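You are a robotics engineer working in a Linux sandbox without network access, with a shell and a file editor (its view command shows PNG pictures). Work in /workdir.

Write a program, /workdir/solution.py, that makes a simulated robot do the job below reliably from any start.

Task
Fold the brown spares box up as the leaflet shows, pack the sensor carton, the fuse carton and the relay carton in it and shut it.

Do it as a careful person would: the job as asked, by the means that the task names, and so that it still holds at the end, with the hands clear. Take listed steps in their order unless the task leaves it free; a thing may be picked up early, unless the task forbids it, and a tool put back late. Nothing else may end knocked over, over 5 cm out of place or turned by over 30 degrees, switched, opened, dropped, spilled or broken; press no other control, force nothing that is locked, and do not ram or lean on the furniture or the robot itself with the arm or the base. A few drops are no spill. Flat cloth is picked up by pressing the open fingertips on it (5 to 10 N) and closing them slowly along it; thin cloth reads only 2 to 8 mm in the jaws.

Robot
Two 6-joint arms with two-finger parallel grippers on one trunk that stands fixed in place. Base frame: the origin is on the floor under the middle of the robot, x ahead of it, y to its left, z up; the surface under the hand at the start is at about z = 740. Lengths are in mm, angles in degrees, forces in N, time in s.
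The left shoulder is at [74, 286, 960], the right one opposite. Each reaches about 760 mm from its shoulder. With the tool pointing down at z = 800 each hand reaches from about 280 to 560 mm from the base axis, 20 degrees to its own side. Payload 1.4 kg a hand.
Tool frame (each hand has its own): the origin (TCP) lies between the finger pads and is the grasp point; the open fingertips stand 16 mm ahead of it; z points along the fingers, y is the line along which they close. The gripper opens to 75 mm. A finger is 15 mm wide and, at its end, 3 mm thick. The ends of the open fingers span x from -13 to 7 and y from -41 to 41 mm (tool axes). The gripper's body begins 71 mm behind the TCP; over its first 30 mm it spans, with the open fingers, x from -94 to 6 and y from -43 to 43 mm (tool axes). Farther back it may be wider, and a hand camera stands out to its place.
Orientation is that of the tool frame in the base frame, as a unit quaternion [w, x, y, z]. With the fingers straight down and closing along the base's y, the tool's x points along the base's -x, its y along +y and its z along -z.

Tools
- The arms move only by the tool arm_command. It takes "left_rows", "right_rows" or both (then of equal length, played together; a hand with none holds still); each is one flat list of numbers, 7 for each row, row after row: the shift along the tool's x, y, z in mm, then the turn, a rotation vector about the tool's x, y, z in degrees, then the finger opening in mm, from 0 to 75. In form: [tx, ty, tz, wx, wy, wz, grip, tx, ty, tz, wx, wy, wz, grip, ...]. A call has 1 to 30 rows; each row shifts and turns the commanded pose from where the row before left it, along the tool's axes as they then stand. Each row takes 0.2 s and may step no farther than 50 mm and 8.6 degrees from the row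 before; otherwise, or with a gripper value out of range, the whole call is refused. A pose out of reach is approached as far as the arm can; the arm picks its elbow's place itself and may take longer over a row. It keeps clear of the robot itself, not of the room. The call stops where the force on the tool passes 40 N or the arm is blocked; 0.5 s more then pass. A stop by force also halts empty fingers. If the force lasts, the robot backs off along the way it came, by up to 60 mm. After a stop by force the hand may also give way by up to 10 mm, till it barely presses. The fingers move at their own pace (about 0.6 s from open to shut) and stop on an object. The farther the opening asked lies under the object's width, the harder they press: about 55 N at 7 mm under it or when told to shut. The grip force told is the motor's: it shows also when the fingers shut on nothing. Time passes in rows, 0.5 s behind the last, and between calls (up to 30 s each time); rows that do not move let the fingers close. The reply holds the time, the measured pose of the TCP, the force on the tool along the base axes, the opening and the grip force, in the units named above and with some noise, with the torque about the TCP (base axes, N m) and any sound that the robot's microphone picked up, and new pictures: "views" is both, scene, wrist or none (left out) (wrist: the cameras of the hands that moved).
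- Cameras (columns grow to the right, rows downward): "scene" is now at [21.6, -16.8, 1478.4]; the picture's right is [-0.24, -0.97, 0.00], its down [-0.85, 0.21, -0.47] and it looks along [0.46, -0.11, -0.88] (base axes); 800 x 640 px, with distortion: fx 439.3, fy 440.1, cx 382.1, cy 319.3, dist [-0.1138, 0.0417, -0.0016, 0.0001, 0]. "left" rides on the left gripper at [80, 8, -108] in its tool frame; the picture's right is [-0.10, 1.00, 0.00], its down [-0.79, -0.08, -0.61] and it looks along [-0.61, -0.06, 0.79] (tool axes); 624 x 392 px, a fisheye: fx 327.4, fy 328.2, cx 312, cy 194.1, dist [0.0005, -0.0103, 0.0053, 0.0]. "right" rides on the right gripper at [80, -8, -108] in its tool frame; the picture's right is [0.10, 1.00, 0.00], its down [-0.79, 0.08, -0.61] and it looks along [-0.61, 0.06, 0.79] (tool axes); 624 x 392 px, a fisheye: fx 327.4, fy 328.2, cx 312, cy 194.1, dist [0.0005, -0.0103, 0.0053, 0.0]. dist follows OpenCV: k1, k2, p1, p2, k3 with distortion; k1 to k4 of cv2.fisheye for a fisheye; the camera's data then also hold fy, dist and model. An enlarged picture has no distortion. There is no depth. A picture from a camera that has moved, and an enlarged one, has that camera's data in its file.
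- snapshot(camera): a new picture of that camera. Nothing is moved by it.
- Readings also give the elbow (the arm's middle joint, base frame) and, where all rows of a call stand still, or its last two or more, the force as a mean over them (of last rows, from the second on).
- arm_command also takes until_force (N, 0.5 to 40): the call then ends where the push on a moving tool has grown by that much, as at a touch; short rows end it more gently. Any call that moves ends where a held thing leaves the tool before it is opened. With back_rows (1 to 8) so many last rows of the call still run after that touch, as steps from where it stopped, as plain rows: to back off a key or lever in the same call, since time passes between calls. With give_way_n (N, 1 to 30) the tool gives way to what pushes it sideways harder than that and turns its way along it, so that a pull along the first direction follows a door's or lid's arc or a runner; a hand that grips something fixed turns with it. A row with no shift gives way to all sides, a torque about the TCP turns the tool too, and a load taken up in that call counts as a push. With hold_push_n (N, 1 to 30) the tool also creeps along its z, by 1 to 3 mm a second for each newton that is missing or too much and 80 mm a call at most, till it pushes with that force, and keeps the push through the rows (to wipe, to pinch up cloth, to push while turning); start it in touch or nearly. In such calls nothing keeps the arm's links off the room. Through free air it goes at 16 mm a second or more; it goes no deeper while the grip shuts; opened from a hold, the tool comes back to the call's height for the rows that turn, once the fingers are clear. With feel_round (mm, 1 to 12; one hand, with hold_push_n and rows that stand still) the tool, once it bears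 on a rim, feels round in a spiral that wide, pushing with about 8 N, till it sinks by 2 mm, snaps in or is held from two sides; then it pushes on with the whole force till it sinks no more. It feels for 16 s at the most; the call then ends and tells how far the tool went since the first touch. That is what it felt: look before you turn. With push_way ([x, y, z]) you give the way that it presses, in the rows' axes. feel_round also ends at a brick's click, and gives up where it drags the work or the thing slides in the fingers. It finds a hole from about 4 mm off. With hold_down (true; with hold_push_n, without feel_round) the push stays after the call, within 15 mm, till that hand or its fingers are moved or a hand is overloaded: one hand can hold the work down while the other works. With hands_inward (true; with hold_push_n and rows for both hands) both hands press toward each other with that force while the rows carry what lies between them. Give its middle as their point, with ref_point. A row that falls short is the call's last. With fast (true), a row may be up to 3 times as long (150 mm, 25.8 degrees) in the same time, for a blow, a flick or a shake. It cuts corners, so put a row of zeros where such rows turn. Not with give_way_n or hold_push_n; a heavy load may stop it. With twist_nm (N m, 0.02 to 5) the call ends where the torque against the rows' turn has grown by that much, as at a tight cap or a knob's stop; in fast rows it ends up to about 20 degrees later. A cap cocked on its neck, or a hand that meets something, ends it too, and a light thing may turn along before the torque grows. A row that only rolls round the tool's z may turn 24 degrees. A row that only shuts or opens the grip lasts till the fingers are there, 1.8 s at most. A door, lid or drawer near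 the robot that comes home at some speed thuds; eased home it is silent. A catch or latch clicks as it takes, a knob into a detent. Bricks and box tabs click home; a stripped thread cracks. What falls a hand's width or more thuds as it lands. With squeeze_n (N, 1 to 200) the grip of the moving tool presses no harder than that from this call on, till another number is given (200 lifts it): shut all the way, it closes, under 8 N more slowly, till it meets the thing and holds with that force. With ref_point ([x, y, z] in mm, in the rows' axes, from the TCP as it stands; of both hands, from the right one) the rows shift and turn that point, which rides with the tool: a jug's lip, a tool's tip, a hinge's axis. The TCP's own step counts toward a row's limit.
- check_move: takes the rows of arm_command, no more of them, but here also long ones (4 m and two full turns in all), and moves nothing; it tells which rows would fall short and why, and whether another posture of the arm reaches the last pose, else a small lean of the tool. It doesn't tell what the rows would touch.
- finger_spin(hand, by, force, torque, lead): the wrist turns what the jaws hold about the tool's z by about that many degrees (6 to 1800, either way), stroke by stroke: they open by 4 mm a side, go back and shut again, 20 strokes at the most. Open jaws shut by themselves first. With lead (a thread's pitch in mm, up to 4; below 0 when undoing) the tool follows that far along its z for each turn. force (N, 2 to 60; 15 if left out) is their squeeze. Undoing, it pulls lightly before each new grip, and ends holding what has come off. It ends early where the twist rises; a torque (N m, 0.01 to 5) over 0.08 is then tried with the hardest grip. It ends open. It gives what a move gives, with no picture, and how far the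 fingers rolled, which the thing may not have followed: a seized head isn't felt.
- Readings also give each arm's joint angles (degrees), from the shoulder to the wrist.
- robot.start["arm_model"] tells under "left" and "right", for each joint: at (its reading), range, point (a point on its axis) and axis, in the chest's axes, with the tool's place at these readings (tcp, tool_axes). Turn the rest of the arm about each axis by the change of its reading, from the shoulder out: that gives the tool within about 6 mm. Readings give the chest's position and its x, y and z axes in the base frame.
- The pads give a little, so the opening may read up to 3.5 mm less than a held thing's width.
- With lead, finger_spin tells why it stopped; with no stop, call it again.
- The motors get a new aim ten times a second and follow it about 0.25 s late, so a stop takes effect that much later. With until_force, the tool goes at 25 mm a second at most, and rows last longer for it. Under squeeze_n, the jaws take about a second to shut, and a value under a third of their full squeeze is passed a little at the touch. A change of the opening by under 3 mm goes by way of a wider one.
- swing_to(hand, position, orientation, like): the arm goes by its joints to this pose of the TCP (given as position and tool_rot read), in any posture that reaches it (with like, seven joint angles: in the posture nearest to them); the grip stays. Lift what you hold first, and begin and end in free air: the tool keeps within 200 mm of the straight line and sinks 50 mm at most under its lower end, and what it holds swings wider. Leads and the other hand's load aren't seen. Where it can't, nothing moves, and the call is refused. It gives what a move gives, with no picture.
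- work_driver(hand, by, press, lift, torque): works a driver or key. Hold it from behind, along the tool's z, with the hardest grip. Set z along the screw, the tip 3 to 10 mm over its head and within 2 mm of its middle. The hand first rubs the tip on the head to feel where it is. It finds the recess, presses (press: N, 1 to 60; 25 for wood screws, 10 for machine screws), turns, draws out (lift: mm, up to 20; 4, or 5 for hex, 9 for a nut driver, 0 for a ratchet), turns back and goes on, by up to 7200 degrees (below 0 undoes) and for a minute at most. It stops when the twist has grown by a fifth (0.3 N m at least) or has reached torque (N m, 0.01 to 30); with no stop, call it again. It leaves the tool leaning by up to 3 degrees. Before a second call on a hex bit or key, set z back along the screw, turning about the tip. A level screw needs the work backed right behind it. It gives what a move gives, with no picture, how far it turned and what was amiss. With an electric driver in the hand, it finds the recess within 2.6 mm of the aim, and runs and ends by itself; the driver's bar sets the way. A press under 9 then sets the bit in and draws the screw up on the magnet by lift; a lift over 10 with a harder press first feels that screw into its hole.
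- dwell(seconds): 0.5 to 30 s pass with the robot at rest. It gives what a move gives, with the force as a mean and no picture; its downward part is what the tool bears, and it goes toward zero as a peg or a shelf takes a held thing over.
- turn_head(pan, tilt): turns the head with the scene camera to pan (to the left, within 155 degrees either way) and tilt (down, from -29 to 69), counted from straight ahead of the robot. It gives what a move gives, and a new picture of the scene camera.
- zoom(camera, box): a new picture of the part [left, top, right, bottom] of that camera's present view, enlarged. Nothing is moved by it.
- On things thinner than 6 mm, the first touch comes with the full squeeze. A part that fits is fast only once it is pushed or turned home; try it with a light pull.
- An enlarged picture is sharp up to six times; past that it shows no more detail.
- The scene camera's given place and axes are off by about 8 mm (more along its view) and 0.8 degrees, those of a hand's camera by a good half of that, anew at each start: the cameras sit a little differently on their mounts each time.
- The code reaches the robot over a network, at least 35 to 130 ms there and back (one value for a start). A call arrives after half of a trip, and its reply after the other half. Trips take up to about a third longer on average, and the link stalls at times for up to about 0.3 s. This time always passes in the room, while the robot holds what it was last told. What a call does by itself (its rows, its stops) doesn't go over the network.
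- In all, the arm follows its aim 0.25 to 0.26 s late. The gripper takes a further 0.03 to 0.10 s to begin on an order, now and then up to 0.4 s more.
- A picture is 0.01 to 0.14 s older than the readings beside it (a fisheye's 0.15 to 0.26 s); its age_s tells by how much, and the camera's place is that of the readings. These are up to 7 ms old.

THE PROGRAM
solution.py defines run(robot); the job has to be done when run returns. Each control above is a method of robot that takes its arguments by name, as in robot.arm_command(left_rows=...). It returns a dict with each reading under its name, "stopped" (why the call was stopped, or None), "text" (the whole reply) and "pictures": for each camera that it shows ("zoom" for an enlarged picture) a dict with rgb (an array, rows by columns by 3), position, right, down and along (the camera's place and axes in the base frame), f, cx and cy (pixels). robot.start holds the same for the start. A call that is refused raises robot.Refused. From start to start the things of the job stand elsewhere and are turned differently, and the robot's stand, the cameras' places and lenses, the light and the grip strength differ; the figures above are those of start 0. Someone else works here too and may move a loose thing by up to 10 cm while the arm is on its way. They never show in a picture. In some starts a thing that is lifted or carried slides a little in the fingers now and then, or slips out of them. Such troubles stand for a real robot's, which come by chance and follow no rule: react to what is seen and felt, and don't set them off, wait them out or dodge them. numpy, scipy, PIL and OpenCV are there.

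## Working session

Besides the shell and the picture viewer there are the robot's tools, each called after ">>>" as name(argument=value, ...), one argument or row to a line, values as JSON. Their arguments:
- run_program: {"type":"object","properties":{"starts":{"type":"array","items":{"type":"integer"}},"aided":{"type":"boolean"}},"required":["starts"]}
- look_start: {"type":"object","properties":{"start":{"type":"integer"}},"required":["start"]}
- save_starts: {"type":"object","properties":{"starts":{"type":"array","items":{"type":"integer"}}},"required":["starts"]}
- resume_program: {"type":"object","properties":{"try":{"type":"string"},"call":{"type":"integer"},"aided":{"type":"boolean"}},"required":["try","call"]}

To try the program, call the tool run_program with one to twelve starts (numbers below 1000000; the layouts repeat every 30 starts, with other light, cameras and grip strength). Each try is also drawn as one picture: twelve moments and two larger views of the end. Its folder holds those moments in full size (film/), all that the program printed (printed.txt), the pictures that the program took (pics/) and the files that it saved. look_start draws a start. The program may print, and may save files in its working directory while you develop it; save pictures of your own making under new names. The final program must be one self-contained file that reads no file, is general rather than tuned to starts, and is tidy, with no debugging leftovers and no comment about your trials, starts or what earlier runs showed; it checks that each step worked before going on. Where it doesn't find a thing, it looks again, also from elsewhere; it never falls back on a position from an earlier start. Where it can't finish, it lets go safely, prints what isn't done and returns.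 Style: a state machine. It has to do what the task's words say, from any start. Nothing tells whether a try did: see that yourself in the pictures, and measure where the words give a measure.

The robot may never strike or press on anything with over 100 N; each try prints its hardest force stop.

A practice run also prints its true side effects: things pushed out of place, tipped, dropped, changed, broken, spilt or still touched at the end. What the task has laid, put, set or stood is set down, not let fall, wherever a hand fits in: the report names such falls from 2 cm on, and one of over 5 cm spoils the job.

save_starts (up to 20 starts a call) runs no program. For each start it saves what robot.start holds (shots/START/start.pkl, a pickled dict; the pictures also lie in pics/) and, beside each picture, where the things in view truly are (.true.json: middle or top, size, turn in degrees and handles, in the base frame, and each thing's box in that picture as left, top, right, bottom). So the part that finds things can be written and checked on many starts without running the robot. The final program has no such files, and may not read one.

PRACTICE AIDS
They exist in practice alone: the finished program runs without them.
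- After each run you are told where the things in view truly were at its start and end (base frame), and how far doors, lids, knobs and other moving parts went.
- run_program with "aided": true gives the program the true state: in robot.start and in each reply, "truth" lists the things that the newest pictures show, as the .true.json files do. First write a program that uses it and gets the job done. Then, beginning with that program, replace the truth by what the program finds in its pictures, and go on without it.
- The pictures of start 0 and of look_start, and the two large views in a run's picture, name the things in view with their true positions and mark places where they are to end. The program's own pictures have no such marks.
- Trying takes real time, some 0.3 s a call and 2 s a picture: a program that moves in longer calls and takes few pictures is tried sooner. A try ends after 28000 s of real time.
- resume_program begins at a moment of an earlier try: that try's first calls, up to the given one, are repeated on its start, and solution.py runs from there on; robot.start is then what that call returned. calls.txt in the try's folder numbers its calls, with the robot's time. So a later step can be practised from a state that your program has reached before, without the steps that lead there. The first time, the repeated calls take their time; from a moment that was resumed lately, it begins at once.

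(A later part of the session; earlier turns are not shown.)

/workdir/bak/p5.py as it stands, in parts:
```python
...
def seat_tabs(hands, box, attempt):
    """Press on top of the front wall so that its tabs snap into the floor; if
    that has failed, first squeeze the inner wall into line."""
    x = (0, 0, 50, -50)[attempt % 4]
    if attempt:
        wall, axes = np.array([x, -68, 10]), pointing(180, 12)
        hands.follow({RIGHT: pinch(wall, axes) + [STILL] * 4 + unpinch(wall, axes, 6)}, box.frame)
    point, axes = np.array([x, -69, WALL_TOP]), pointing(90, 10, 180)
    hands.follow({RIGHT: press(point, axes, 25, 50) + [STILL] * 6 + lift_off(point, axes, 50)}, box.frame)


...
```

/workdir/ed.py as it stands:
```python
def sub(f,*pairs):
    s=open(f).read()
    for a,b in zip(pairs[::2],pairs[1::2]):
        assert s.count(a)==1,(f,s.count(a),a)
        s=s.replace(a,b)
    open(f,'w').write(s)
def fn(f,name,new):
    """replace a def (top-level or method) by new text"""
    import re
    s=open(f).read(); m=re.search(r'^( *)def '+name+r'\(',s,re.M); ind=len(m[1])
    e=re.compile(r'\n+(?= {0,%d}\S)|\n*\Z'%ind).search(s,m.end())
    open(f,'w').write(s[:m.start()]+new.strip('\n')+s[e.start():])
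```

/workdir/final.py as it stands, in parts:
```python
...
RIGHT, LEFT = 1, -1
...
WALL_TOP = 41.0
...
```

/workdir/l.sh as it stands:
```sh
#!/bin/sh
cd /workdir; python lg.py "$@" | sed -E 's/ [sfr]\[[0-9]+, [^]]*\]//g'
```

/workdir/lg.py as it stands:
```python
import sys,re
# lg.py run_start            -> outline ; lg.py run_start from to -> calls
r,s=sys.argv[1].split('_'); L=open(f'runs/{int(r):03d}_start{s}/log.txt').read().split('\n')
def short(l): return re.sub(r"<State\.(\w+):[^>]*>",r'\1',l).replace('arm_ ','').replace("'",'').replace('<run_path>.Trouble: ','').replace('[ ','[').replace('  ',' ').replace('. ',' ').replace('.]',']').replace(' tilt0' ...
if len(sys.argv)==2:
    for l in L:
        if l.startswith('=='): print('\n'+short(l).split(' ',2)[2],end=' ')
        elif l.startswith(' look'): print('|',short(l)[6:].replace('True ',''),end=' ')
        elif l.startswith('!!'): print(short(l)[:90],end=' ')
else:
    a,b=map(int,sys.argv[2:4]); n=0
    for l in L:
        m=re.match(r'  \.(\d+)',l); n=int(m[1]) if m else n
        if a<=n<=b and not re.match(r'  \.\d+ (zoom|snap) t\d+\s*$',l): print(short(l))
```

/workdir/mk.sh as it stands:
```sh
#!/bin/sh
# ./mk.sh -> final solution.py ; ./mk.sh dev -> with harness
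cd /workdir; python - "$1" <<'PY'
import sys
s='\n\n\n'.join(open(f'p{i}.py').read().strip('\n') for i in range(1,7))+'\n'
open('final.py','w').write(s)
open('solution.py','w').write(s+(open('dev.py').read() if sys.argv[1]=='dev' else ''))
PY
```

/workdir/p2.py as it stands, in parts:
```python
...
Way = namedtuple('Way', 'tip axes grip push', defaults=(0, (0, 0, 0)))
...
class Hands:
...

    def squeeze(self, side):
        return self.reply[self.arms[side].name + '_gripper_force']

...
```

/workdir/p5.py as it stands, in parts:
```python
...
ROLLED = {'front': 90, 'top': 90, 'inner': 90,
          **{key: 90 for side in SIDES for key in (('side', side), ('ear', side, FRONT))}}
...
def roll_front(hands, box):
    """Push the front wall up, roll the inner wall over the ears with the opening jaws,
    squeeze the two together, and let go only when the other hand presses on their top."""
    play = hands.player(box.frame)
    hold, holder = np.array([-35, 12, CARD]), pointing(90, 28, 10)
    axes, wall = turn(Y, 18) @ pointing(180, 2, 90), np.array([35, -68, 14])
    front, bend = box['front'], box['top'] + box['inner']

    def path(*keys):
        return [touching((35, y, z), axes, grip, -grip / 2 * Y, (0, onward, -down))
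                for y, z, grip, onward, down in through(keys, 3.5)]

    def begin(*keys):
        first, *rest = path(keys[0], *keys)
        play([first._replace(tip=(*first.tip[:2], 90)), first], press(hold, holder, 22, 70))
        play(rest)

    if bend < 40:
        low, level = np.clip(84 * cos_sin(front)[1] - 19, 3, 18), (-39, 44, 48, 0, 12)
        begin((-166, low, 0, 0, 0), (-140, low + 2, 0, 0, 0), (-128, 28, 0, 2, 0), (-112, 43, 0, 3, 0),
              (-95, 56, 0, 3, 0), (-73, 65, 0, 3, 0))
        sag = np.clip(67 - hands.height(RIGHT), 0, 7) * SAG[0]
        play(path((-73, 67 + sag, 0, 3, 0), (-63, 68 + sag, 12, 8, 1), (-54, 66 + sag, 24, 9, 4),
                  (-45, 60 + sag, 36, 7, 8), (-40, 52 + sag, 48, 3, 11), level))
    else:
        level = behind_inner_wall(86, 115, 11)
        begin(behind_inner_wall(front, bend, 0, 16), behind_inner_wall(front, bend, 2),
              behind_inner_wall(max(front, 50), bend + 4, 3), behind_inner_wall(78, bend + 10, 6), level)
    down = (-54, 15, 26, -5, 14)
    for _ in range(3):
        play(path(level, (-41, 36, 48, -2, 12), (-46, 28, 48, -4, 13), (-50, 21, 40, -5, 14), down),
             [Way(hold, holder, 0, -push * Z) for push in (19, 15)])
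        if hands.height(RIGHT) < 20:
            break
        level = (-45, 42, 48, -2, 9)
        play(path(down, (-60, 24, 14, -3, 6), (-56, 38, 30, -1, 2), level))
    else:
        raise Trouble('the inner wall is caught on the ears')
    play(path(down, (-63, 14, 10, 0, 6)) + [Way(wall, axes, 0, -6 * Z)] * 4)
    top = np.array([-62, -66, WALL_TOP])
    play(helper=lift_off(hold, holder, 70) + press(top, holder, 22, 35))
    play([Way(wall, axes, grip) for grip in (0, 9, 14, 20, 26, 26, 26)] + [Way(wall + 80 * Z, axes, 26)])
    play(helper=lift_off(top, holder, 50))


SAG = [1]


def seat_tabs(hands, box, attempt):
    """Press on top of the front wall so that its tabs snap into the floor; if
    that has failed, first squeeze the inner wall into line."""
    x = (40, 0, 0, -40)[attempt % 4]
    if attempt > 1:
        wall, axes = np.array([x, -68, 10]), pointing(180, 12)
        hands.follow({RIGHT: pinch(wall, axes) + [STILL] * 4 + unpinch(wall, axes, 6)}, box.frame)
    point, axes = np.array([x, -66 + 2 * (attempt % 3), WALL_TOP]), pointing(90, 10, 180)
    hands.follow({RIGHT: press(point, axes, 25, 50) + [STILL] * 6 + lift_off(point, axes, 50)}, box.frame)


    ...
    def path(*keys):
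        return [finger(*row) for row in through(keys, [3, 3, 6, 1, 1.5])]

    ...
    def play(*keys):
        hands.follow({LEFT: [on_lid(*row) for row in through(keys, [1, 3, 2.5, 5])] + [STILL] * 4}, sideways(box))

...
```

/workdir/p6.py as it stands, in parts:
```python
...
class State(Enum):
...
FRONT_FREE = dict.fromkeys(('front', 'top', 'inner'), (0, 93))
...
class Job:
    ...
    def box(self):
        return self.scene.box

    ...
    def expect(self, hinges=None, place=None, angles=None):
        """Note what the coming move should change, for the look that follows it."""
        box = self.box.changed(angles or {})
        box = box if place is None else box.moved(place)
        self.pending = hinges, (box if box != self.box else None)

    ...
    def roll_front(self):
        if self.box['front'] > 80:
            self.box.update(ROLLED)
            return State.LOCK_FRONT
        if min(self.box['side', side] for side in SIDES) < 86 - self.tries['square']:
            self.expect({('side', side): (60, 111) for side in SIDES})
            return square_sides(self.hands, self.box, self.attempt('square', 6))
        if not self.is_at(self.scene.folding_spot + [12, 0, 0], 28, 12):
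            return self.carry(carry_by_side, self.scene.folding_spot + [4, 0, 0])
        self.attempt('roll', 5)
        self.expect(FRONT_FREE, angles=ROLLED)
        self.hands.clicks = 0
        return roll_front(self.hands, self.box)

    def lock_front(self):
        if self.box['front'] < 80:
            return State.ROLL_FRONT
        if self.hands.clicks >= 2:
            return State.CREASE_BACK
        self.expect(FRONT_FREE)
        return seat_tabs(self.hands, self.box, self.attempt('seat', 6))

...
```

```bash
cd /workdir && cat > /tmp/e.py <<'E'
from ed import *
sub('p5.py',"[-62, -66, WALL_TOP]","[-68, -66, WALL_TOP]")
sub('p6.py',"            self.box.update(ROLLED)\n            return State.LOCK_FRONT","            return State.LOCK_FRONT","        if self.hands.clicks >= 2:\n","        if self.hands.clicks >= 2:\n            self.box.update(ROLLED)\n")
E
PYTHONPATH=. python /tmp/e.py && ./mk.sh dev; echo '{"stop":["FOLD_WINGS"],"tmax":420,"resume":"/workdir/runs/086_start54/ck_93.pkl","patch":"SAG[0]=0","watch":{"ROLL_FRONT":"scene"},"ck":0}' > cfg.json
```

```text
(no output)
```

>>> resume_program(
  try="086_start54",
  call=93,
  aided=true,
)

```text
start 54: the program ran to its end; ended at 430 s after 36 calls; force stops 0; side effects: none; picture: runs/090_start54/film.png
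truly, at the start (base frame, mm): brown spares box middle [450.0, 46.0, 741.0], turned -85.0 degrees; sensor carton middle [472.0, 306.0, 752.0], turned -164.0 degrees; brown spares box inside top [452.0, 46.0, 743.0], turned -85.0 degrees; fuse carton middle [414.0, -258.0, 750.0], turned -25.0 degrees; relay carton middle [582.0, -165.0, 753.0], turned -21.0 degrees; brown spares box left front ear middle [348.0, 158.0, 741.0], turned to 0.0 degrees (shut 90.0, open 0.0); brown spares box inner wall middle [316.0, 35.0, 741.0], turned to 0.0 degrees (shut 90.0, open 0.0); brown spares box wall top middle [337.0, 36.0, 741.0], turned to -0.0 degrees (shut 90.0, open 0.0); brown spares box front wall middle [360.0, 38.0, 741.0], turned to -0.0 degrees (shut 90.0, open 0.0); brown spares box left side middle [440.0, 167.0, 741.0], turned to 0.0 degrees (shut 90.0, open 0.0); brown spares box right front ear middle [369.0, -82.0, 741.0], turned to 0.0 degrees (shut 90.0, open 0.0); brown spares box right side middle [461.0, -74.0, 741.0], turned to 0.0 degrees (shut 90.0, open 0.0); brown spares box left back ear middle [529.0, 174.0, 741.0], turned to 0.0 degrees (shut 90.0, open 0.0); brown spares box back wall middle [541.0, 54.0, 741.0], turned to -0.0 degrees (shut 90.0, open 0.0); brown spares box right back ear middle [550.0, -66.0, 741.0], turned to 0.0 degrees (shut 90.0, open 0.0); brown spares box left lid wing middle [619.0, 173.0, 741.0], turned to 0.0 degrees (shut 90.0, open 0.0)
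truly, at the end (base frame, mm): brown spares box middle [331.0, 1.0, 741.0], turned -88.0 degrees; sensor carton middle [354.0, 325.0, 752.0], turned -90.0 degrees; brown spares box inside top [333.0, 1.0, 743.0], turned -88.0 degrees; fuse carton middle [356.0, -349.0, 750.0], turned -88.0 degrees; relay carton middle [452.0, -349.0, 753.0], turned -88.0 degrees; brown spares box right side middle [334.0, -100.0, 761.0], turned to 92.0 degrees (shut 90.0, open 0.0); brown spares box left lid wing middle [503.0, 117.0, 769.0], turned to 1.2 degrees (shut 90.0, open 0.0); brown spares box right front ear middle [265.0, -79.0, 760.0], turned to 89.5 degrees (shut 90.0, open 0.0); brown spares box right back ear middle [402.0, -76.0, 760.0], turned to 88.0 degrees (shut 90.0, open 0.0); brown spares box wall top middle [262.0, -1.0, 780.0], turned to 90.6 degrees (shut 90.0, open 0.0); brown spares box left back ear middle [398.0, 82.0, 760.0], turned to 87.6 degrees (shut 90.0, open 0.0); brown spares box inner wall middle [266.0, -1.0, 761.0], turned to 88.3 degrees (shut 90.0, open 0.0); brown spares box front wall middle [259.0, -2.0, 761.0], turned to 89.2 degrees (shut 90.0, open 0.0); brown spares box back wall middle [421.0, 3.0, 746.0], turned to 15.1 degrees (shut 90.0, open 0.0); brown spares box lid middle [504.0, 6.0, 768.0], turned to -0.3 degrees (shut 90.0, open 0.0); brown spares box left side middle [328.0, 102.0, 761.0], turned to 91.6 degrees (shut 90.0, open 0.0)
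truly, parts that move: brown spares box left front ear turns from 90 (shut) to 0 (open) degrees: 0 at the start, 0 to 106.5 on the way, 89.5 at the end; brown spares box inner wall turns from 90 (shut) to 0 (open) degrees: 0 at the start, 0 to 107.3 on the way, 88.3 at the end; brown spares box wall top turns from 90 (shut) to 0 (open) degrees: -0 at the start, -0 to 98.2 on the way, 90.6 at the end; brown spares box front wall turns from 90 (shut) to 0 (open) degrees: -0 at the start, -0 to 91.6 on the way, 89.2 at the end; brown spares box left side turns from 90 (shut) to 0 (open) degrees: 0 at the start, 0 to 92.1 on the way, 91.6 at the end; brown spares box right front ear turns from 90 (shut) to 0 (open) degrees: 0 at the start, 0 to 106.8 on the way, 89.5 at the end; brown spares box right side turns from 90 (shut) to 0 (open) degrees: 0 at the start, 0 to 92.1 on the way, 92 at the end; brown spares box left back ear turns from 90 (shut) to 0 (open) degrees: 0 at the start, 0 to 88 on the way, 87.6 at the end
Not done: creasing the back wall; folding the lid's wings; folding the lid's flap; raising the back wall and the lid; packing the cartons; shutting the lid
CREASE_BACK t430 {'clear': 3, 'seat': 3}
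```

```bash
cd /workdir && ./l.sh 90_54 98 125 | cut -c1-170; echo '{"stop":["CREASE_BACK"],"tmax":440,"resume":"/workdir/runs/086_start54/ck_103.pkl","watch":{"ROLL_FRONT":"scene"},"ck":0}' > cfg.json
```

```text
 .98 t332 r[37 -71 39] e[2 -8 -4] F[1 -2 16] g48/0 l[-36 8 -1] e[-1 -4 -4] F[-5 0 24] g0/0 LFE=106 RFE=107 FW=92 WT=84 IW=10 box[418  5  4]
 .99 t336 r[36 -64 28] e[1 3 14] F[4 -6 29] g26/0 l[-35 9 0] e[0 -3 -3] F[-4 0 18] g0/0 LFE=103 RFE=103 WT=91 IW=16
 .100 t340 r[34 -69 35] e[-1 0 -6] F[-2 2 4] g48/0 l[-35 9 0] e[0 -3 -3] F[-4 -1 18] g0/0 LFE=90 RFE=90 FW=89
 .101 t343 r[34 -67 1] e[-1 0 -13] F[1 0 11] g26/1 l[-34 7 0] e[1 -5 -3] F[-5 -2 17] g0/0 WT=98 IW=56 box[414  3  2]
 .102 t346 r[35 -64 2] e[0 4 -12] F[-2 -1 6] g21/51 l[-34 7 0] e[1 -5 -3] F[-5 -1 16] g0/0 WT=91 IW=69
 .103 t350 r[35 -66 4] e[0 2 -10] F[-2 2 4] g10/52 l[-72 -72 39] e[-4 -6 -2] F[-6 0 27] g0/0 WT=70 IW=107 box[418  3  3] tilt1
 .104 t353 r[35 -67 89] e[0 1 -5] F[0 -1 -3] g26/0 l[-72 -72 38] e[-4 -6 -3] F[-5 -1 27] g0/0 box[418  3  3]
 .105 t355 l[-63 -59 90] e[5 7 -1] F[-1 0 -2] g0/0 box[418  2  3]
 .106 t358 r[192 -30 106] e[0 -1 -4] F[0 -6 -1] g26/0 l[-203 -18 109] e[1 -1 -1] F[1 -5 0] g0/0 
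 look True 0.98 [417 -1  2] [-1 -3 -1] FW=92/90 WT=0/71 IW=3/107
== LOCK_FRONT seat 0 t358 ck107
 .108 t366 r[34 -62 88] e[-6 4 -3] F[1 0 -1] g0/46 
 .109 t368 r[195 -34 116] e[3 -1 -7] F[1 -4 0] g0/46 l[-204 -23 118] e[1 -2 -5] F[-1 0 -3] g0/0 
 look True 0.97 [416 -1  2] [-2 -3 -1] FW=92/89 WT=0/71 IW=3/106
== LOCK_FRONT seat 1 t368 ck108
 .111 t375 r[-6 -60 84] e[-6 4 -7] F[1 0 -1] g0/46 
 .112 t377 r[190 -34 114] e[-1 -1 -9] F[0 -3 -1] g0/45 l[-203 -22 119] e[1 -2 -4] F[-1 0 -3] g0/0 
 look True 0.98 [417 -1  2] [-1 -3 -1] FW=87/89 WT=0/71 IW=3/105
== LOCK_FRONT seat 2 t377 ck111
 .114 t386 r[-3 -71 4] e[-3 -3 -76] F[0 1 3] g36/0 WT=75 IW=104 box[426  3  3]
 .115 t387 r[-9 -65 76] e[-9 3 -4] F[0 0 -2] g36/0 box[425  3  3]
 .116 t394 r[1 -67 37] e[1 -5 -54] F[1 0 26] g0/45 !heard: click, click WT=90 IW=88 box[426  3  3]
 .117 t396 r[-3 -57 85] e[-3 5 -6] F[1 0 -1] g0/46 
 .118 t398 r[189 -32 120] e[-2 1 -3] F[0 -5 0] g0/46 l[-202 -21 121] e[3 0 -2] F[-1 1 -2] g0/0 
 look True 0.98 [424  0  2] [-2 -2 -1] FW=88/89 WT=18/91 IW=3/88
== CREASE_BACK (carry, CREASE_BACK) 0 t398 ck119
 .120 t401 r[294 -102 197] e[-2 5 -3] F[0 0 -3] g0/46 
 .121 t404 l[-100 -15 15] e[2 0 -3] F[0 1 4] g2/60 box[425  2  3] tilt1
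 .122 t407 l[-100 -81 83] e[5 7 -5] F[0 0 -2] g30/0 box[354  5  1]
 .123 t409 r[191 -104 107] e[-3 -2 -3] F[0 0 2] g0/46 l[-200 -86 106] e[0 0 -4] F[2 -6 0] g30/0 
 look True 0.98 [354  4 -0] [-0 -1 -1] BW=-0/-0
== CREASE_BACK crease back 0 t409 ck122
 .125 t416 r[101 -6 12] e[-1 -6 -6] F[0 3 3] g2/60 l[-15 82 -4] e[0 -9 -7] F[-6 -4 29] g0/46 box[356  5  0]
```

>>> resume_program(
  try="086_start54",
  call=103,
  aided=true,
)

```text
start 54: the program ran to its end; ended at 462 s after 36 calls; force stops 0; side effects: none; picture: runs/091_start54/film.png
truly, at the start (base frame, mm): brown spares box middle [450.0, 46.0, 741.0], turned -85.0 degrees; sensor carton middle [472.0, 306.0, 752.0], turned -164.0 degrees; brown spares box inside top [452.0, 46.0, 743.0], turned -85.0 degrees; fuse carton middle [414.0, -258.0, 750.0], turned -25.0 degrees; relay carton middle [582.0, -165.0, 753.0], turned -21.0 degrees; brown spares box left front ear middle [348.0, 158.0, 741.0], turned to 0.0 degrees (shut 90.0, open 0.0); brown spares box inner wall middle [316.0, 35.0, 741.0], turned to 0.0 degrees (shut 90.0, open 0.0); brown spares box wall top middle [337.0, 36.0, 741.0], turned to -0.0 degrees (shut 90.0, open 0.0); brown spares box front wall middle [360.0, 38.0, 741.0], turned to -0.0 degrees (shut 90.0, open 0.0); brown spares box left side middle [440.0, 167.0, 741.0], turned to 0.0 degrees (shut 90.0, open 0.0); brown spares box right front ear middle [369.0, -82.0, 741.0], turned to 0.0 degrees (shut 90.0, open 0.0); brown spares box right side middle [461.0, -74.0, 741.0], turned to 0.0 degrees (shut 90.0, open 0.0); brown spares box left back ear middle [529.0, 174.0, 741.0], turned to 0.0 degrees (shut 90.0, open 0.0); brown spares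 box back wall middle [541.0, 54.0, 741.0], turned to -0.0 degrees (shut 90.0, open 0.0); brown spares box right back ear middle [550.0, -66.0, 741.0], turned to 0.0 degrees (shut 90.0, open 0.0); brown spares box left lid wing middle [619.0, 173.0, 741.0], turned to 0.0 degrees (shut 90.0, open 0.0)
truly, at the end (base frame, mm): brown spares box middle [411.0, 1.0, 742.0], turned -92.0 degrees; sensor carton middle [354.0, 325.0, 752.0], turned -90.0 degrees; brown spares box inside top [413.0, 1.0, 743.0], turned -92.0 degrees; fuse carton middle [356.0, -349.0, 750.0], turned -88.0 degrees; relay carton middle [452.0, -349.0, 753.0], turned -88.0 degrees; brown spares box inner wall middle [335.0, 3.0, 785.0], turned to 61.1 degrees (shut 90.0, open 0.0); brown spares box wall top middle [317.0, 3.0, 775.0], turned to 44.9 degrees (shut 90.0, open 0.0); brown spares box right front ear middle [340.0, -74.0, 759.0], turned to 88.3 degrees (shut 90.0, open 0.0); brown spares box left side middle [414.0, 101.0, 761.0], turned to 92.4 degrees (shut 90.0, open 0.0); brown spares box front wall middle [328.0, 3.0, 757.0], turned to 52.4 degrees (shut 90.0, open 0.0); brown spares box left back ear middle [483.0, 78.0, 759.0], turned to 87.8 degrees (shut 90.0, open 0.0); brown spares box left front ear middle [345.0, 80.0, 759.0], turned to 88.3 degrees (shut 90.0, open 0.0); brown spares box right side middle [408.0, -100.0, 761.0], turned to 92.3 degrees (shut 90.0, open 0.0); brown spares box back wall middle [502.0, -2.0, 742.0], turned to -0.0 degrees (shut 90.0, open 0.0); brown spares box right back ear middle [478.0, -80.0, 759.0], turned to 88.1 degrees (shut 90.0, open 0.0); brown spares box lid middle [588.0, -4.0, 742.0], turned to -0.0 degrees (shut 90.0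, open 0.0)
truly, parts that move: brown spares box left front ear turns from 90 (shut) to 0 (open) degrees: 0 at the start, 0 to 106.8 on the way, 88.3 at the end; brown spares box inner wall turns from 90 (shut) to 0 (open) degrees: 0 at the start, 0 to 113.5 on the way, 61.1 at the end; brown spares box wall top turns from 90 (shut) to 0 (open) degrees: -0 at the start, -0 to 99.1 on the way, 44.9 at the end; brown spares box front wall turns from 90 (shut) to 0 (open) degrees: -0 at the start, -0 to 91.6 on the way, 52.4 at the end; brown spares box left side turns from 90 (shut) to 0 (open) degrees: 0 at the start, 0 to 92.5 on the way, 92.4 at the end; brown spares box right front ear turns from 90 (shut) to 0 (open) degrees: 0 at the start, 0 to 106.9 on the way, 88.3 at the end; brown spares box right side turns from 90 (shut) to 0 (open) degrees: 0 at the start, 0 to 92.5 on the way, 92.3 at the end; brown spares box left back ear turns from 90 (shut) to 0 (open) degrees: 0 at the start, 0 to 88 on the way, 87.8 at the end
Trouble while raising the front wall and rolling it over the ears: the inner wall is caught on the ears
Trouble while raising the front wall and rolling it over the ears: the inner wall is caught on the ears
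Not done: raising the front wall and rolling it over the ears; locking the tabs; creasing the back wall; folding the lid's wings; folding the lid's flap; raising the back wall and the lid; packing the cartons; shutting the lid
ROLL_FRONT t462 {'clear': 3, 'roll': 4, '(trouble, <State.ROLL_FRONT: raising the front wall and rolling it over the ears>)': 2}
```

```bash
cd /workdir && ./l.sh 91_54 104 130 | cut -c1-170
```

```text
 .104 t349 r[198 -83 106] e[0 1 -4] F[0 -5 1] g36/0 l[-195 -74 105] e[1 -2 -5] F[1 4 0] g0/0 IW=29 WT=57 RFE=88 FW=52 LS=92 LBE=88 RS=92 LFE=88 RBE=88 box[391 
 look True 0.98 [388  6  0] [-2 -2 -2] FW=54/52 WT=44/57 IW=30/29
== ROLL_FRONT (carry, ROLL_FRONT) 0 t349 ck103
 .106 t352 r[306 -58 196] e[0 3 -4] F[1 0 -2] g0/46 
 .107 t356 l[-100 -14 12] e[1 1 -6] F[1 2 3] g2/60 box[390  8  1]
 .108 t358 l[-93 12 83] e[2 2 -5] F[0 -1 -2] g30/0 LS=89 LFE=86 box[413  0  0]
 .109 t360 r[203 -4 108] e[0 -4 -2] F[-1 -5 0] g0/46 l[-192 1 104] e[-1 -2 -6] F[-1 -5 0] g30/0 
 look True 0.98 [410 -1 -1] [-2 -1 -1] BW=0/-0
== ROLL_FRONT roll 1 t360 ck108
 .111 t367 r[32 -118 63] e[-3 -1 -6] F[1 0 2] g48/0 l[-36 11 -1] e[-1 -1 -4] F[-3 1 24] g0/42 
 .112 t371 r[33 -78 32] e[-1 -10 -3] F[3 -4 14] g48/0 l[-36 10 -1] e[-1 -2 -4] F[-3 1 24] g0/42 IW=49 WT=78 FW=80 LS=92 LFE=95
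 .113 t374 r[33 -69 1] e[-2 -2 -13] F[2 -1 11] g26/1 l[-35 10 0] e[0 -2 -3] F[-5 -2 18] g0/42 IW=59 WT=97 FW=88 LFE=90 box[411  0 -1]
 .114 t377 r[33 -66 3] e[-2 2 -11] F[-2 -1 6] g19/48 l[-34 10 0] e[1 -2 -3] F[-5 -1 18] g0/42 IW=78 WT=85 box[411 -1 -1]
 .115 t381 r[34 -66 3] e[-1 2 -11] F[-2 0 4] g16/54 l[-70 -72 38] e[-2 -6 -3] F[-6 0 28] g0/42 IW=92 WT=76 box[412 -1  0]
 .116 t384 r[33 -67 87] e[-2 1 -7] F[0 0 -2] g26/0 l[-69 -72 38] e[-1 -6 -3] F[-7 0 27] g0/42 box[412 -2 -1]
 .117 t385 l[-64 -58 91] e[4 8 0] F[-1 0 -1] g0/42 IW=51 WT=57 FW=53 box[413 -2 -1]
 .118 t389 r[203 -19 107] e[2 -2 -3] F[1 -6 0] g26/0 l[-191 -23 108] e[3 1 -2] F[0 -5 0] g0/42 
 look True 0.98 [410 -4 -2] [-2 -2 -1] FW=54/53 WT=69/57 IW=45/51
== ROLL_FRONT roll 2 t389 ck117
 .120 t396 r[33 -94 56] e[-2 0 -4] F[0 1 3] g48/0 l[-34 8 -1] e[1 -4 -4] F[-3 -1 24] g0/43 
 .121 t399 r[35 -91 40] e[1 -23 4] F[3 -7 20] g47/0 l[-34 9 -1] e[1 -3 -4] F[-3 0 22] g0/42 IW=59 WT=66 RFE=91
 .122 t402 r[36 -81 33] e[1 -14 19] F[6 -9 34] g26/0 l[-34 9 0] e[1 -3 -3] F[-3 1 18] g0/42 IW=62 WT=63 RFE=96 FW=55 LFE=97
 .123 t406 r[35 -82 40] e[0 -13 -1] F[1 -2 6] g48/0 l[-34 9 0] e[1 -3 -3] F[-3 2 19] g0/42 IW=56 WT=67 RFE=88 FW=62 LFE=102
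 .124 t410 r[35 -75 31] e[0 -8 16] F[5 -5 32] g30/24 l[-34 9 0] e[1 -3 -3] F[-3 0 18] g0/42 IW=80 WT=46 FW=67
 .125 t413 r[34 -75 38] e[-1 -6 -3] F[0 0 4] g48/0 l[-34 9 0] e[1 -3 -3] F[-5 -1 18] g0/42 IW=68 WT=56 LFE=89
 .126 t417 r[34 -70 26] e[-1 -3 12] F[5 -5 28] g30/22 l[-34 9 0] e[1 -3 -3] F[-4 0 18] g0/42 IW=114 WT=15 FW=76
 .127 t421 r[35 -71 31] e[0 -2 -10] F[0 0 1] g49/0 l[-33 9 0] e[2 -3 -3] F[-4 -1 18] g0/42 IW=73 WT=55 box[412 -3 -1]
!! TROUBLE the inner wall is caught on the ears
 .128 t424 r[45 -69 104] e[-2 2 -6] F[0 0 -2] g68/0 l[-47 12 107] e[7 3 -3] F[0 -1 -2] g20/0 IW=61 WT=45 FW=52 box[412 -1 -1]
== ROLL_FRONT (trouble, ROLL_FRONT) 0 t424 ck117
 .129 t427 r[205 -15 106] e[0 -1 -4] F[0 -6 0] g68/0 l[-189 -30 105] e[2 -3 -5] F[0 6 -1] g20/0 
 look True 0.98 [410 -3 -2] [-2 -2 -2] FW=54/52 WT=48/45 IW=45/61
== ROLL_FRONT roll 3 t427 ck128
```

```bash
cd /workdir && cat > /tmp/e.py <<'E'
from ed import *
sub('p5.py','''    play(path(down, (-63, 14, 10, 0, 6)) + [Way(wall, axes, 0, -6 * Z)] * 4)
''','''    play(path(down, (-56, 11, 23, -7, 3)))
    for _ in range(4):
        play(path((-56, 11, 23, -7, 3), (-63, 11, 10, -5, 0)) + [Way(wall, axes, 0, -3 * Y)] * 5 + [Way(wall, axes)])
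        if hands.opening(RIGHT) < 11:
            break
''',"np.array([35, -68, 14])","np.array([35, -68, 11])",
"    if attempt > 1:\n        wall, axes","    if attempt:\n        wall, axes","x = (40, 0, 0, -40)","x = (0, 0, 40, -40)")
sub('p2.py','''    def squeeze(self, side):''','''    def opening(self, side):
        return self.reply[self.arms[side].name + '_grip_width']

    def squeeze(self, side):''')
E
PYTHONPATH=. python /tmp/e.py && ./mk.sh dev; echo '{"stop":["CREASE_BACK"],"tmax":400,"resume":"/workdir/runs/086_start54/ck_103.pkl","watch":{"ROLL_FRONT":"scene"},"ck":0}' > cfg.json
```

```text
(no output)
```

>>> resume_program(
  try="086_start54",
  call=103,
  aided=true,
)

```text
start 54: the program ran to its end; ended at 394 s after 18 calls; force stops 0; side effects: none; picture: runs/092_start54/film.png
truly, at the start (base frame, mm): brown spares box middle [450.0, 46.0, 741.0], turned -85.0 degrees; sensor carton middle [472.0, 306.0, 752.0], turned -164.0 degrees; brown spares box inside top [452.0, 46.0, 743.0], turned -85.0 degrees; fuse carton middle [414.0, -258.0, 750.0], turned -25.0 degrees; relay carton middle [582.0, -165.0, 753.0], turned -21.0 degrees; brown spares box left front ear middle [348.0, 158.0, 741.0], turned to 0.0 degrees (shut 90.0, open 0.0); brown spares box inner wall middle [316.0, 35.0, 741.0], turned to 0.0 degrees (shut 90.0, open 0.0); brown spares box wall top middle [337.0, 36.0, 741.0], turned to -0.0 degrees (shut 90.0, open 0.0); brown spares box front wall middle [360.0, 38.0, 741.0], turned to -0.0 degrees (shut 90.0, open 0.0); brown spares box left side middle [440.0, 167.0, 741.0], turned to 0.0 degrees (shut 90.0, open 0.0); brown spares box right front ear middle [369.0, -82.0, 741.0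], turned to 0.0 degrees (shut 90.0, open 0.0); brown spares box right side middle [461.0, -74.0, 741.0], turned to 0.0 degrees (shut 90.0, open 0.0); brown spares box left back ear middle [529.0, 174.0, 741.0], turned to 0.0 degrees (shut 90.0, open 0.0); brown spares box back wall middle [541.0, 54.0, 741.0], turned to -0.0 degrees (shut 90.0, open 0.0); brown spares box right back ear middle [550.0, -66.0, 741.0], turned to 0.0 degrees (shut 90.0, open 0.0); brown spares box left lid wing middle [619.0, 173.0, 741.0], turned to 0.0 degrees (shut 90.0, open 0.0)
truly, at the end (base frame, mm): brown spares box middle [409.0, -3.0, 742.0], turned -90.0 degrees; sensor carton middle [354.0, 325.0, 752.0], turned -90.0 degrees; brown spares box inside top [411.0, -3.0, 743.0], turned -90.0 degrees; fuse carton middle [356.0, -349.0, 750.0], turned -88.0 degrees; relay carton middle [452.0, -349.0, 753.0], turned -88.0 degrees; brown spares box right side middle [409.0, -104.0, 761.0], turned to 92.0 degrees (shut 90.0, open 0.0); brown spares box left side middle [410.0, 98.0, 761.0], turned to 91.8 degrees (shut 90.0, open 0.0); brown spares box left front ear middle [341.0, 74.0, 760.0], turned to 89.5 degrees (shut 90.0, open 0.0); brown spares box right front ear middle [341.0, -80.0, 760.0], turned to 89.5 degrees (shut 90.0, open 0.0); brown spares box right back ear middle [478.0, -83.0, 760.0], turned to 88.1 degrees (shut 90.0, open 0.0); brown spares box left back ear middle [479.0, 76.0, 760.0], turned to 87.9 degrees (shut 90.0, open 0.0); brown spares box wall top middle [341.0, -3.0, 779.0], turned to 90.8 degrees (shut 90.0, open 0.0); brown spares box inner wall middle [345.0, -3.0, 761.0], turned to 88.1 degrees (shut 90.0, open 0.0); brown spares box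 front wall middle [338.0, -3.0, 761.0], turned to 89.2 degrees (shut 90.0, open 0.0); brown spares box right lid wing middle [588.0, -115.0, 742.0], turned to 1.2 degrees (shut 90.0, open 0.0); brown spares box left lid wing middle [589.0, 107.0, 742.0], turned to 1.2 degrees (shut 90.0, open 0.0)
truly, parts that move: brown spares box left front ear turns from 90 (shut) to 0 (open) degrees: 0 at the start, 0 to 91.9 on the way, 89.5 at the end; brown spares box inner wall turns from 90 (shut) to 0 (open) degrees: 0 at the start, 0 to 109.6 on the way, 88.1 at the end; brown spares box wall top turns from 90 (shut) to 0 (open) degrees: -0 at the start, -0 to 95.7 on the way, 90.8 at the end; brown spares box front wall turns from 90 (shut) to 0 (open) degrees: -0 at the start, -0 to 89.8 on the way, 89.2 at the end; brown spares box left side turns from 90 (shut) to 0 (open) degrees: 0 at the start, 0 to 92 on the way, 91.8 at the end; brown spares box right front ear turns from 90 (shut) to 0 (open) degrees: 0 at the start, 0 to 89.5 on the way, 89.5 at the end; brown spares box right side turns from 90 (shut) to 0 (open) degrees: 0 at the start, 0 to 92 on the way, 92 at the end; brown spares box left back ear turns from 90 (shut) to 0 (open) degrees: 0 at the start, 0 to 87.9 on the way, 87.9 at the end
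Not done: creasing the back wall; folding the lid's wings; folding the lid's flap; raising the back wall and the lid; packing the cartons; shutting the lid
CREASE_BACK t394 {'clear': 3, 'roll': 2}
```

```bash
cd /workdir && ./l.sh 92_54 112 130 | cut -c1-170
```

```text
 .112 t371 r[34 -80 35] e[-1 -11 0] F[3 -4 15] g48/0 l[-36 10 -1] e[-1 -2 -4] F[-4 -1 24] g0/46 IW=46 WT=76 FW=76 LFE=92
 .113 t375 r[33 -69 1] e[-2 -2 -13] F[1 -1 13] g26/2 l[-34 9 0] e[1 -3 -3] F[-4 0 17] g0/45 IW=58 WT=96 FW=88 LS=92 LFE=90 box[411 -2 -1]
 .114 t376 r[32 -69 2] e[-3 -1 -8] F[-2 5 8] g25/16 l[-34 9 0] e[1 -3 -3] F[-4 1 19] g0/46 
 .115 t379 r[33 -71 4] e[-2 -3 -7] F[-1 -3 1] g12/39 l[-34 9 0] e[1 -3 -3] F[-4 0 18] g0/46 IW=104 WT=70
 .116 t381 r[33 -73 4] e[-2 -5 -7] F[-3 2 -1] g9/60 l[-34 8 0] e[1 -4 -3] F[-3 0 17] g0/46 IW=110 box[410 -2 -2]
 .117 t385 l[-71 -71 37] e[-3 -5 -4] F[-7 -1 28] g0/46 IW=108 WT=73 box[410 -2  0] tilt1
 .118 t389 r[30 -67 84] e[-5 1 -7] F[0 0 -3] g26/0 l[-70 -69 37] e[-2 -3 -4] F[-6 0 26] g0/46 !heard: click, click IW=88 WT=91 box[410 -3  0] tilt1
 .119 t390 l[-60 -56 93] e[8 10 2] F[0 0 -1] g0/46 box[409 -3  0]
 .120 t394 r[202 -19 106] e[0 0 -4] F[0 -6 -1] g26/0 l[-192 -24 109] e[2 2 -1] F[0 -6 1] g0/46 
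 look True 0.97 [408 -6 -1] [-2 -3 -1] FW=111/89 WT=0/91 IW=0/88
```

```bash
cd /workdir && cat > /tmp/e.py <<'E'
from ed import *
sub('p5.py'," * SAG[0]","","\n\n\nSAG = [1]","")
sub('p6.py',"        if self.box['front'] > 80:\n","        if self.hands.clicks >= 2 or self.box['front'] > 80:\n",
"""        if self.box['front'] < 80:
            return State.ROLL_FRONT
""","","""        self.expect(FRONT_FREE)
""","""        if self.box['front'] < 80:
            return State.ROLL_FRONT
        self.expect(FRONT_FREE, angles=ROLLED)
""")
E
PYTHONPATH=. python /tmp/e.py && ./mk.sh dev; echo '{"stop":[],"tmax":1200,"watch":{},"ck":1}' > cfg.json; timeout 500 python dry2.py full 14 14 2>&1 | tail -3; df -h /workdir | tail -1; nproc
```

```text
FOLD_WINGS 370.6; FOLD_FLAP 449.2;    t454 carry_by_side xmin 170
   t459 carry_by_side xmin 177
RAISE_BACK 501.0; PACK 523.4;  s[360 330   0]>[385  57] f[ 440 -350    0]>[385  -2] r[ 340 -425    0]>[385 -59]SHUT 596.0; DONE 668.4;  t 668.4/dev/vda        252G  5.6G   76G   7% /
2
```

>>> run_program(
  starts=[44,47,60,61,66,68,72,73,76,78,79,81],
  aided=true,
)

```text
start 44: the program ran to its end; ended at 765 s after 245 calls; force stops 0; side effects: none; picture: runs/093_start44/film.png
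truly, at the start (base frame, mm): brown spares box middle [446.0, -124.0, 741.0], turned -121.0 degrees; sensor carton middle [210.0, 111.0, 752.0], turned 157.0 degrees; brown spares box inside top [447.0, -125.0, 743.0], turned -121.0 degrees; fuse carton middle [212.0, -181.0, 750.0], turned -153.0 degrees; relay carton middle [322.0, -339.0, 753.0], turned -50.0 degrees; brown spares box inner wall middle [330.0, -55.0, 741.0], turned to 0.0 degrees (shut 90.0, open 0.0); brown spares box wall top middle [349.0, -66.0, 741.0], turned to -0.0 degrees (shut 90.0, open 0.0); brown spares box front wall middle [368.0, -78.0, 741.0], turned to -0.0 degrees (shut 90.0, open 0.0); brown spares box left front ear middle [429.0, 26.0, 741.0], turned to 0.0 degrees (shut 90.0, open 0.0); brown spares box right front ear middle [305.0, -180.0, 741.0], turned to 0.0 degrees (shut 90.0, open 0.0); brown spares box right side middle [384.0, -228.0, 741.0], turned to 0.0 degrees (shut 90.0, open 0.0); brown spares box right back ear middle [461.0, -274.0, 741.0], turned to 0.0 degrees (shut 90.0, open 0.0); brown spares box left side middle [508.0, -21.0, 741.0], turned to 0.0 degrees (shut 90.0, open 0.0); brown spares box back wall middle [524.0, -171.0, 741.0], turned to -0.0 degrees (shut 90.0, open 0.0); brown spares box right lid wing middle [542.0, -311.0, 741.0], turned to 0.0 degrees (shut 90.0, open 0.0); brown spares box left back ear middle [585.0, -67.0, 741.0], turned to 0.0 degrees (shut 90.0, open 0.0)
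truly, at the end (base frame, mm): brown spares box middle [387.0, 4.0, 741.0], turned -175.0 degrees; sensor carton middle [446.0, 7.0, 755.0], turned 4.0 degrees; brown spares box inside top [387.0, 2.0, 743.0], turned -175.0 degrees; brown spares box wall top middle [381.0, 72.0, 780.0], turned to 86.4 degrees (shut 90.0, open 0.0); brown spares box front wall middle [381.0, 76.0, 761.0], turned to 89.2 degrees (shut 90.0, open 0.0); brown spares box back wall middle [393.0, -68.0, 761.0], turned to 86.8 degrees (shut 90.0, open 0.0); brown spares box inner wall middle [382.0, 69.0, 761.0], turned to 92.5 degrees (shut 90.0, open 0.0); brown spares box lid flap middle [382.0, 64.0, 761.0], turned to 84.7 degrees (shut 90.0, open 0.0); brown spares box right back ear middle [313.0, -71.0, 760.0], turned to 89.2 degrees (shut 90.0, open 0.0); brown spares box right front ear middle [303.0, 66.0, 760.0], turned to 89.5 degrees (shut 90.0, open 0.0); brown spares box left front ear middle [458.0, 79.0, 760.0], turned to 89.5 degrees (shut 90.0, open 0.0); brown spares box lid middle [387.0, -3.0, 778.0], turned to 94.7 degrees (shut 90.0, open 0.0); brown spares box left back ear middle [471.0, -58.0, 760.0], turned to 89.3 degrees (shut 90.0, open 0.0); brown spares box right lid wing middle [293.0, -9.0, 764.0], turned to 98.1 degrees (shut 90.0, open 0.0); brown spares box right side middle [286.0, -4.0, 761.0], turned to 89.7 degrees (shut 90.0, open 0.0); brown spares box left lid wing middle [482.0, 7.0, 764.0], turned to 98.4 degrees (shut 90.0, open 0.0)
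truly, parts that move: brown spares box inner wall turns from 90 (shut) to 0 (open) degrees: 0 at the start, 0 to 109.3 on the way, 92.5 at the end; brown spares box wall top turns from 90 (shut) to 0 (open) degrees: -0 at the start, -0 to 98.3 on the way, 86.4 at the end; brown spares box front wall turns from 90 (shut) to 0 (open) degrees: -0 at the start, -0.1 to 90.8 on the way, 89.2 at the end; brown spares box left front ear turns from 90 (shut) to 0 (open) degrees: 0 at the start, -76.1 to 164.8 on the way, 89.5 at the end; brown spares box right front ear turns from 90 (shut) to 0 (open) degrees: 0 at the start, -75.4 to 159.1 on the way, 89.5 at the end; brown spares box right side turns from 90 (shut) to 0 (open) degrees: 0 at the start, -0.1 to 159.5 on the way, 89.7 at the end; brown spares box right back ear turns from 90 (shut) to 0 (open) degrees: 0 at the start, -75.3 to 157.5 on the way, 89.2 at the end; brown spares box left side turns from 90 (shut) to 0 (open) degrees: 0 at the start, -0.1 to 159.7 on the way, 91.6 at the end
The box is folded, packed and shut.
DONE t764 {'clear': 5}

start 47: the program ran to its end; ended at 668 s after 222 calls; force stops 1, the hardest at 40 N; side effects: none; picture: runs/093_start47/film.png
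truly, at the start (base frame, mm): brown spares box middle [494.0, 83.0, 741.0], turned -149.0 degrees; sensor carton middle [460.0, 322.0, 752.0], turned -95.0 degrees; brown spares box inside top [495.0, 81.0, 743.0], turned -149.0 degrees; fuse carton middle [363.0, -401.0, 750.0], turned 89.0 degrees; relay carton middle [370.0, -315.0, 753.0], turned -111.0 degrees; brown spares box right front ear middle [343.0, 98.0, 741.0], turned to 0.0 degrees (shut 90.0, open 0.0); brown spares box right side middle [391.0, 20.0, 741.0], turned to 0.0 degrees (shut 90.0, open 0.0); brown spares box wall top middle [435.0, 179.0, 741.0], turned to -0.0 degrees (shut 90.0, open 0.0); brown spares box inner wall middle [423.0, 198.0, 741.0], turned to 0.0 degrees (shut 90.0, open 0.0); brown spares box front wall middle [446.0, 160.0, 741.0], turned to -0.0 degrees (shut 90.0, open 0.0); brown spares box right back ear middle [438.0, -57.0, 741.0], turned to 0.0 degrees (shut 90.0, open 0.0); brown spares box right lid wing middle [492.0, -128.0, 741.0], turned to 0.0 degrees (shut 90.0, open 0.0); brown spares box back wall middle [541.0, 5.0, 741.0], turned to -0.0 degrees (shut 90.0, open 0.0); brown spares box left front ear middle [549.0, 224.0, 741.0], turned to 0.0 degrees (shut 90.0, open 0.0); brown spares box left side middle [597.0, 146.0, 741.0], turned to 0.0 degrees (shut 90.0, open 0.0); brown spares box lid middle [586.0, -68.0, 741.0], turned to 0.0 degrees (shut 90.0, open 0.0)
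truly, at the end (base frame, mm): brown spares box middle [386.0, 0.0, 741.0], turned -177.0 degrees; sensor carton middle [443.0, 5.0, 755.0], turned -176.0 degrees; brown spares box inside top [386.0, -2.0, 743.0], turned -177.0 degrees; brown spares box wall top middle [382.0, 68.0, 780.0], turned to 89.0 degrees (shut 90.0, open 0.0); brown spares box front wall middle [382.0, 72.0, 761.0], turned to 89.2 degrees (shut 90.0, open 0.0); brown spares box inner wall middle [383.0, 64.0, 761.0], turned to 90.0 degrees (shut 90.0, open 0.0); brown spares box lid flap middle [383.0, 60.0, 763.0], turned to 85.5 degrees (shut 90.0, open 0.0); brown spares box back wall middle [389.0, -73.0, 761.0], turned to 86.8 degrees (shut 90.0, open 0.0); brown spares box right back ear middle [310.0, -72.0, 760.0], turned to 89.3 degrees (shut 90.0, open 0.0); brown spares box lid middle [386.0, -7.0, 779.0], turned to 93.8 degrees (shut 90.0, open 0.0); brown spares box left back ear middle [469.0, -65.0, 761.0], turned to 89.3 degrees (shut 90.0, open 0.0); brown spares box right lid wing middle [291.0, -10.0, 765.0], turned to 98.9 degrees (shut 90.0, open 0.0); brown spares box right side middle [285.0, -5.0, 761.0], turned to 91.6 degrees (shut 90.0, open 0.0); brown spares box left lid wing middle [481.0, 0.0, 765.0], turned to 97.6 degrees (shut 90.0, open 0.0); brown spares box left side middle [487.0, 5.0, 761.0], turned to 89.0 degrees (shut 90.0, open 0.0); leaflet middle [766.0, 259.0, 873.0], turned -84.0 degrees
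truly, parts that move: brown spares box right front ear turns from 90 (shut) to 0 (open) degrees: 0 at the start, -72.4 to 152.7 on the way, 89.5 at the end; brown spares box right side turns from 90 (shut) to 0 (open) degrees: 0 at the start, -0.1 to 158.6 on the way, 91.6 at the end; brown spares box wall top turns from 90 (shut) to 0 (open) degrees: -0 at the start, -0 to 95.6 on the way, 89 at the end; brown spares box inner wall turns from 90 (shut) to 0 (open) degrees: 0 at the start, 0 to 109.7 on the way, 90 at the end; brown spares box front wall turns from 90 (shut) to 0 (open) degrees: -0 at the start, -0.1 to 90.9 on the way, 89.2 at the end; brown spares box right back ear turns from 90 (shut) to 0 (open) degrees: 0 at the start, -72.4 to 160 on the way, 89.3 at the end; brown spares box right lid wing turns from 90 (shut) to 0 (open) degrees: 0 at the start, 0 to 172 on the way, 98.9 at the end; brown spares box back wall turns from 90 (shut) to 0 (open) degrees: -0 at the start, -0.5 to 90.7 on the way, 86.8 at the end
The box is folded, packed and shut.
DONE t668 {'slide': 2}

start 60: the program ran to its end; ended at 781 s after 253 calls; force stops 1, the hardest at 40 N; side effects: none; picture: runs/093_start60/film.png
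truly, at the start (base frame, mm): brown spares box middle [517.0, -167.0, 741.0], turned -150.0 degrees; sensor carton middle [324.0, 136.0, 752.0], turned -100.0 degrees; brown spares box inside top [518.0, -168.0, 743.0], turned -150.0 degrees; fuse carton middle [266.0, -312.0, 750.0], turned 147.0 degrees; relay carton middle [273.0, -119.0, 753.0], turned -177.0 degrees; brown spares box right front ear middle [367.0, -147.0, 741.0], turned to 0.0 degrees (shut 90.0, open 0.0); brown spares box inner wall middle [450.0, -50.0, 741.0], turned to 0.0 degrees (shut 90.0, open 0.0); brown spares box right side middle [413.0, -227.0, 741.0], turned to 0.0 degrees (shut 90.0, open 0.0); brown spares box wall top middle [461.0, -69.0, 741.0], turned to -0.0 degrees (shut 90.0, open 0.0); brown spares box right back ear middle [458.0, -305.0, 741.0], turned to 0.0 degrees (shut 90.0, open 0.0); brown spares box front wall middle [472.0, -88.0, 741.0], turned to -0.0 degrees (shut 90.0, open 0.0); brown spares box right lid wing middle [510.0, -377.0, 741.0], turned to 0.0 degrees (shut 90.0, open 0.0); brown spares box back wall middle [562.0, -246.0, 741.0], turned to -0.0 degrees (shut 90.0, open 0.0); brown spares box left front ear middle [576.0, -27.0, 741.0], turned to 0.0 degrees (shut 90.0, open 0.0); brown spares box lid middle [605.0, -320.0, 741.0], turned to 0.0 degrees (shut 90.0, open 0.0); brown spares box left side middle [622.0, -107.0, 741.0], turned to 0.0 degrees (shut 90.0, open 0.0)
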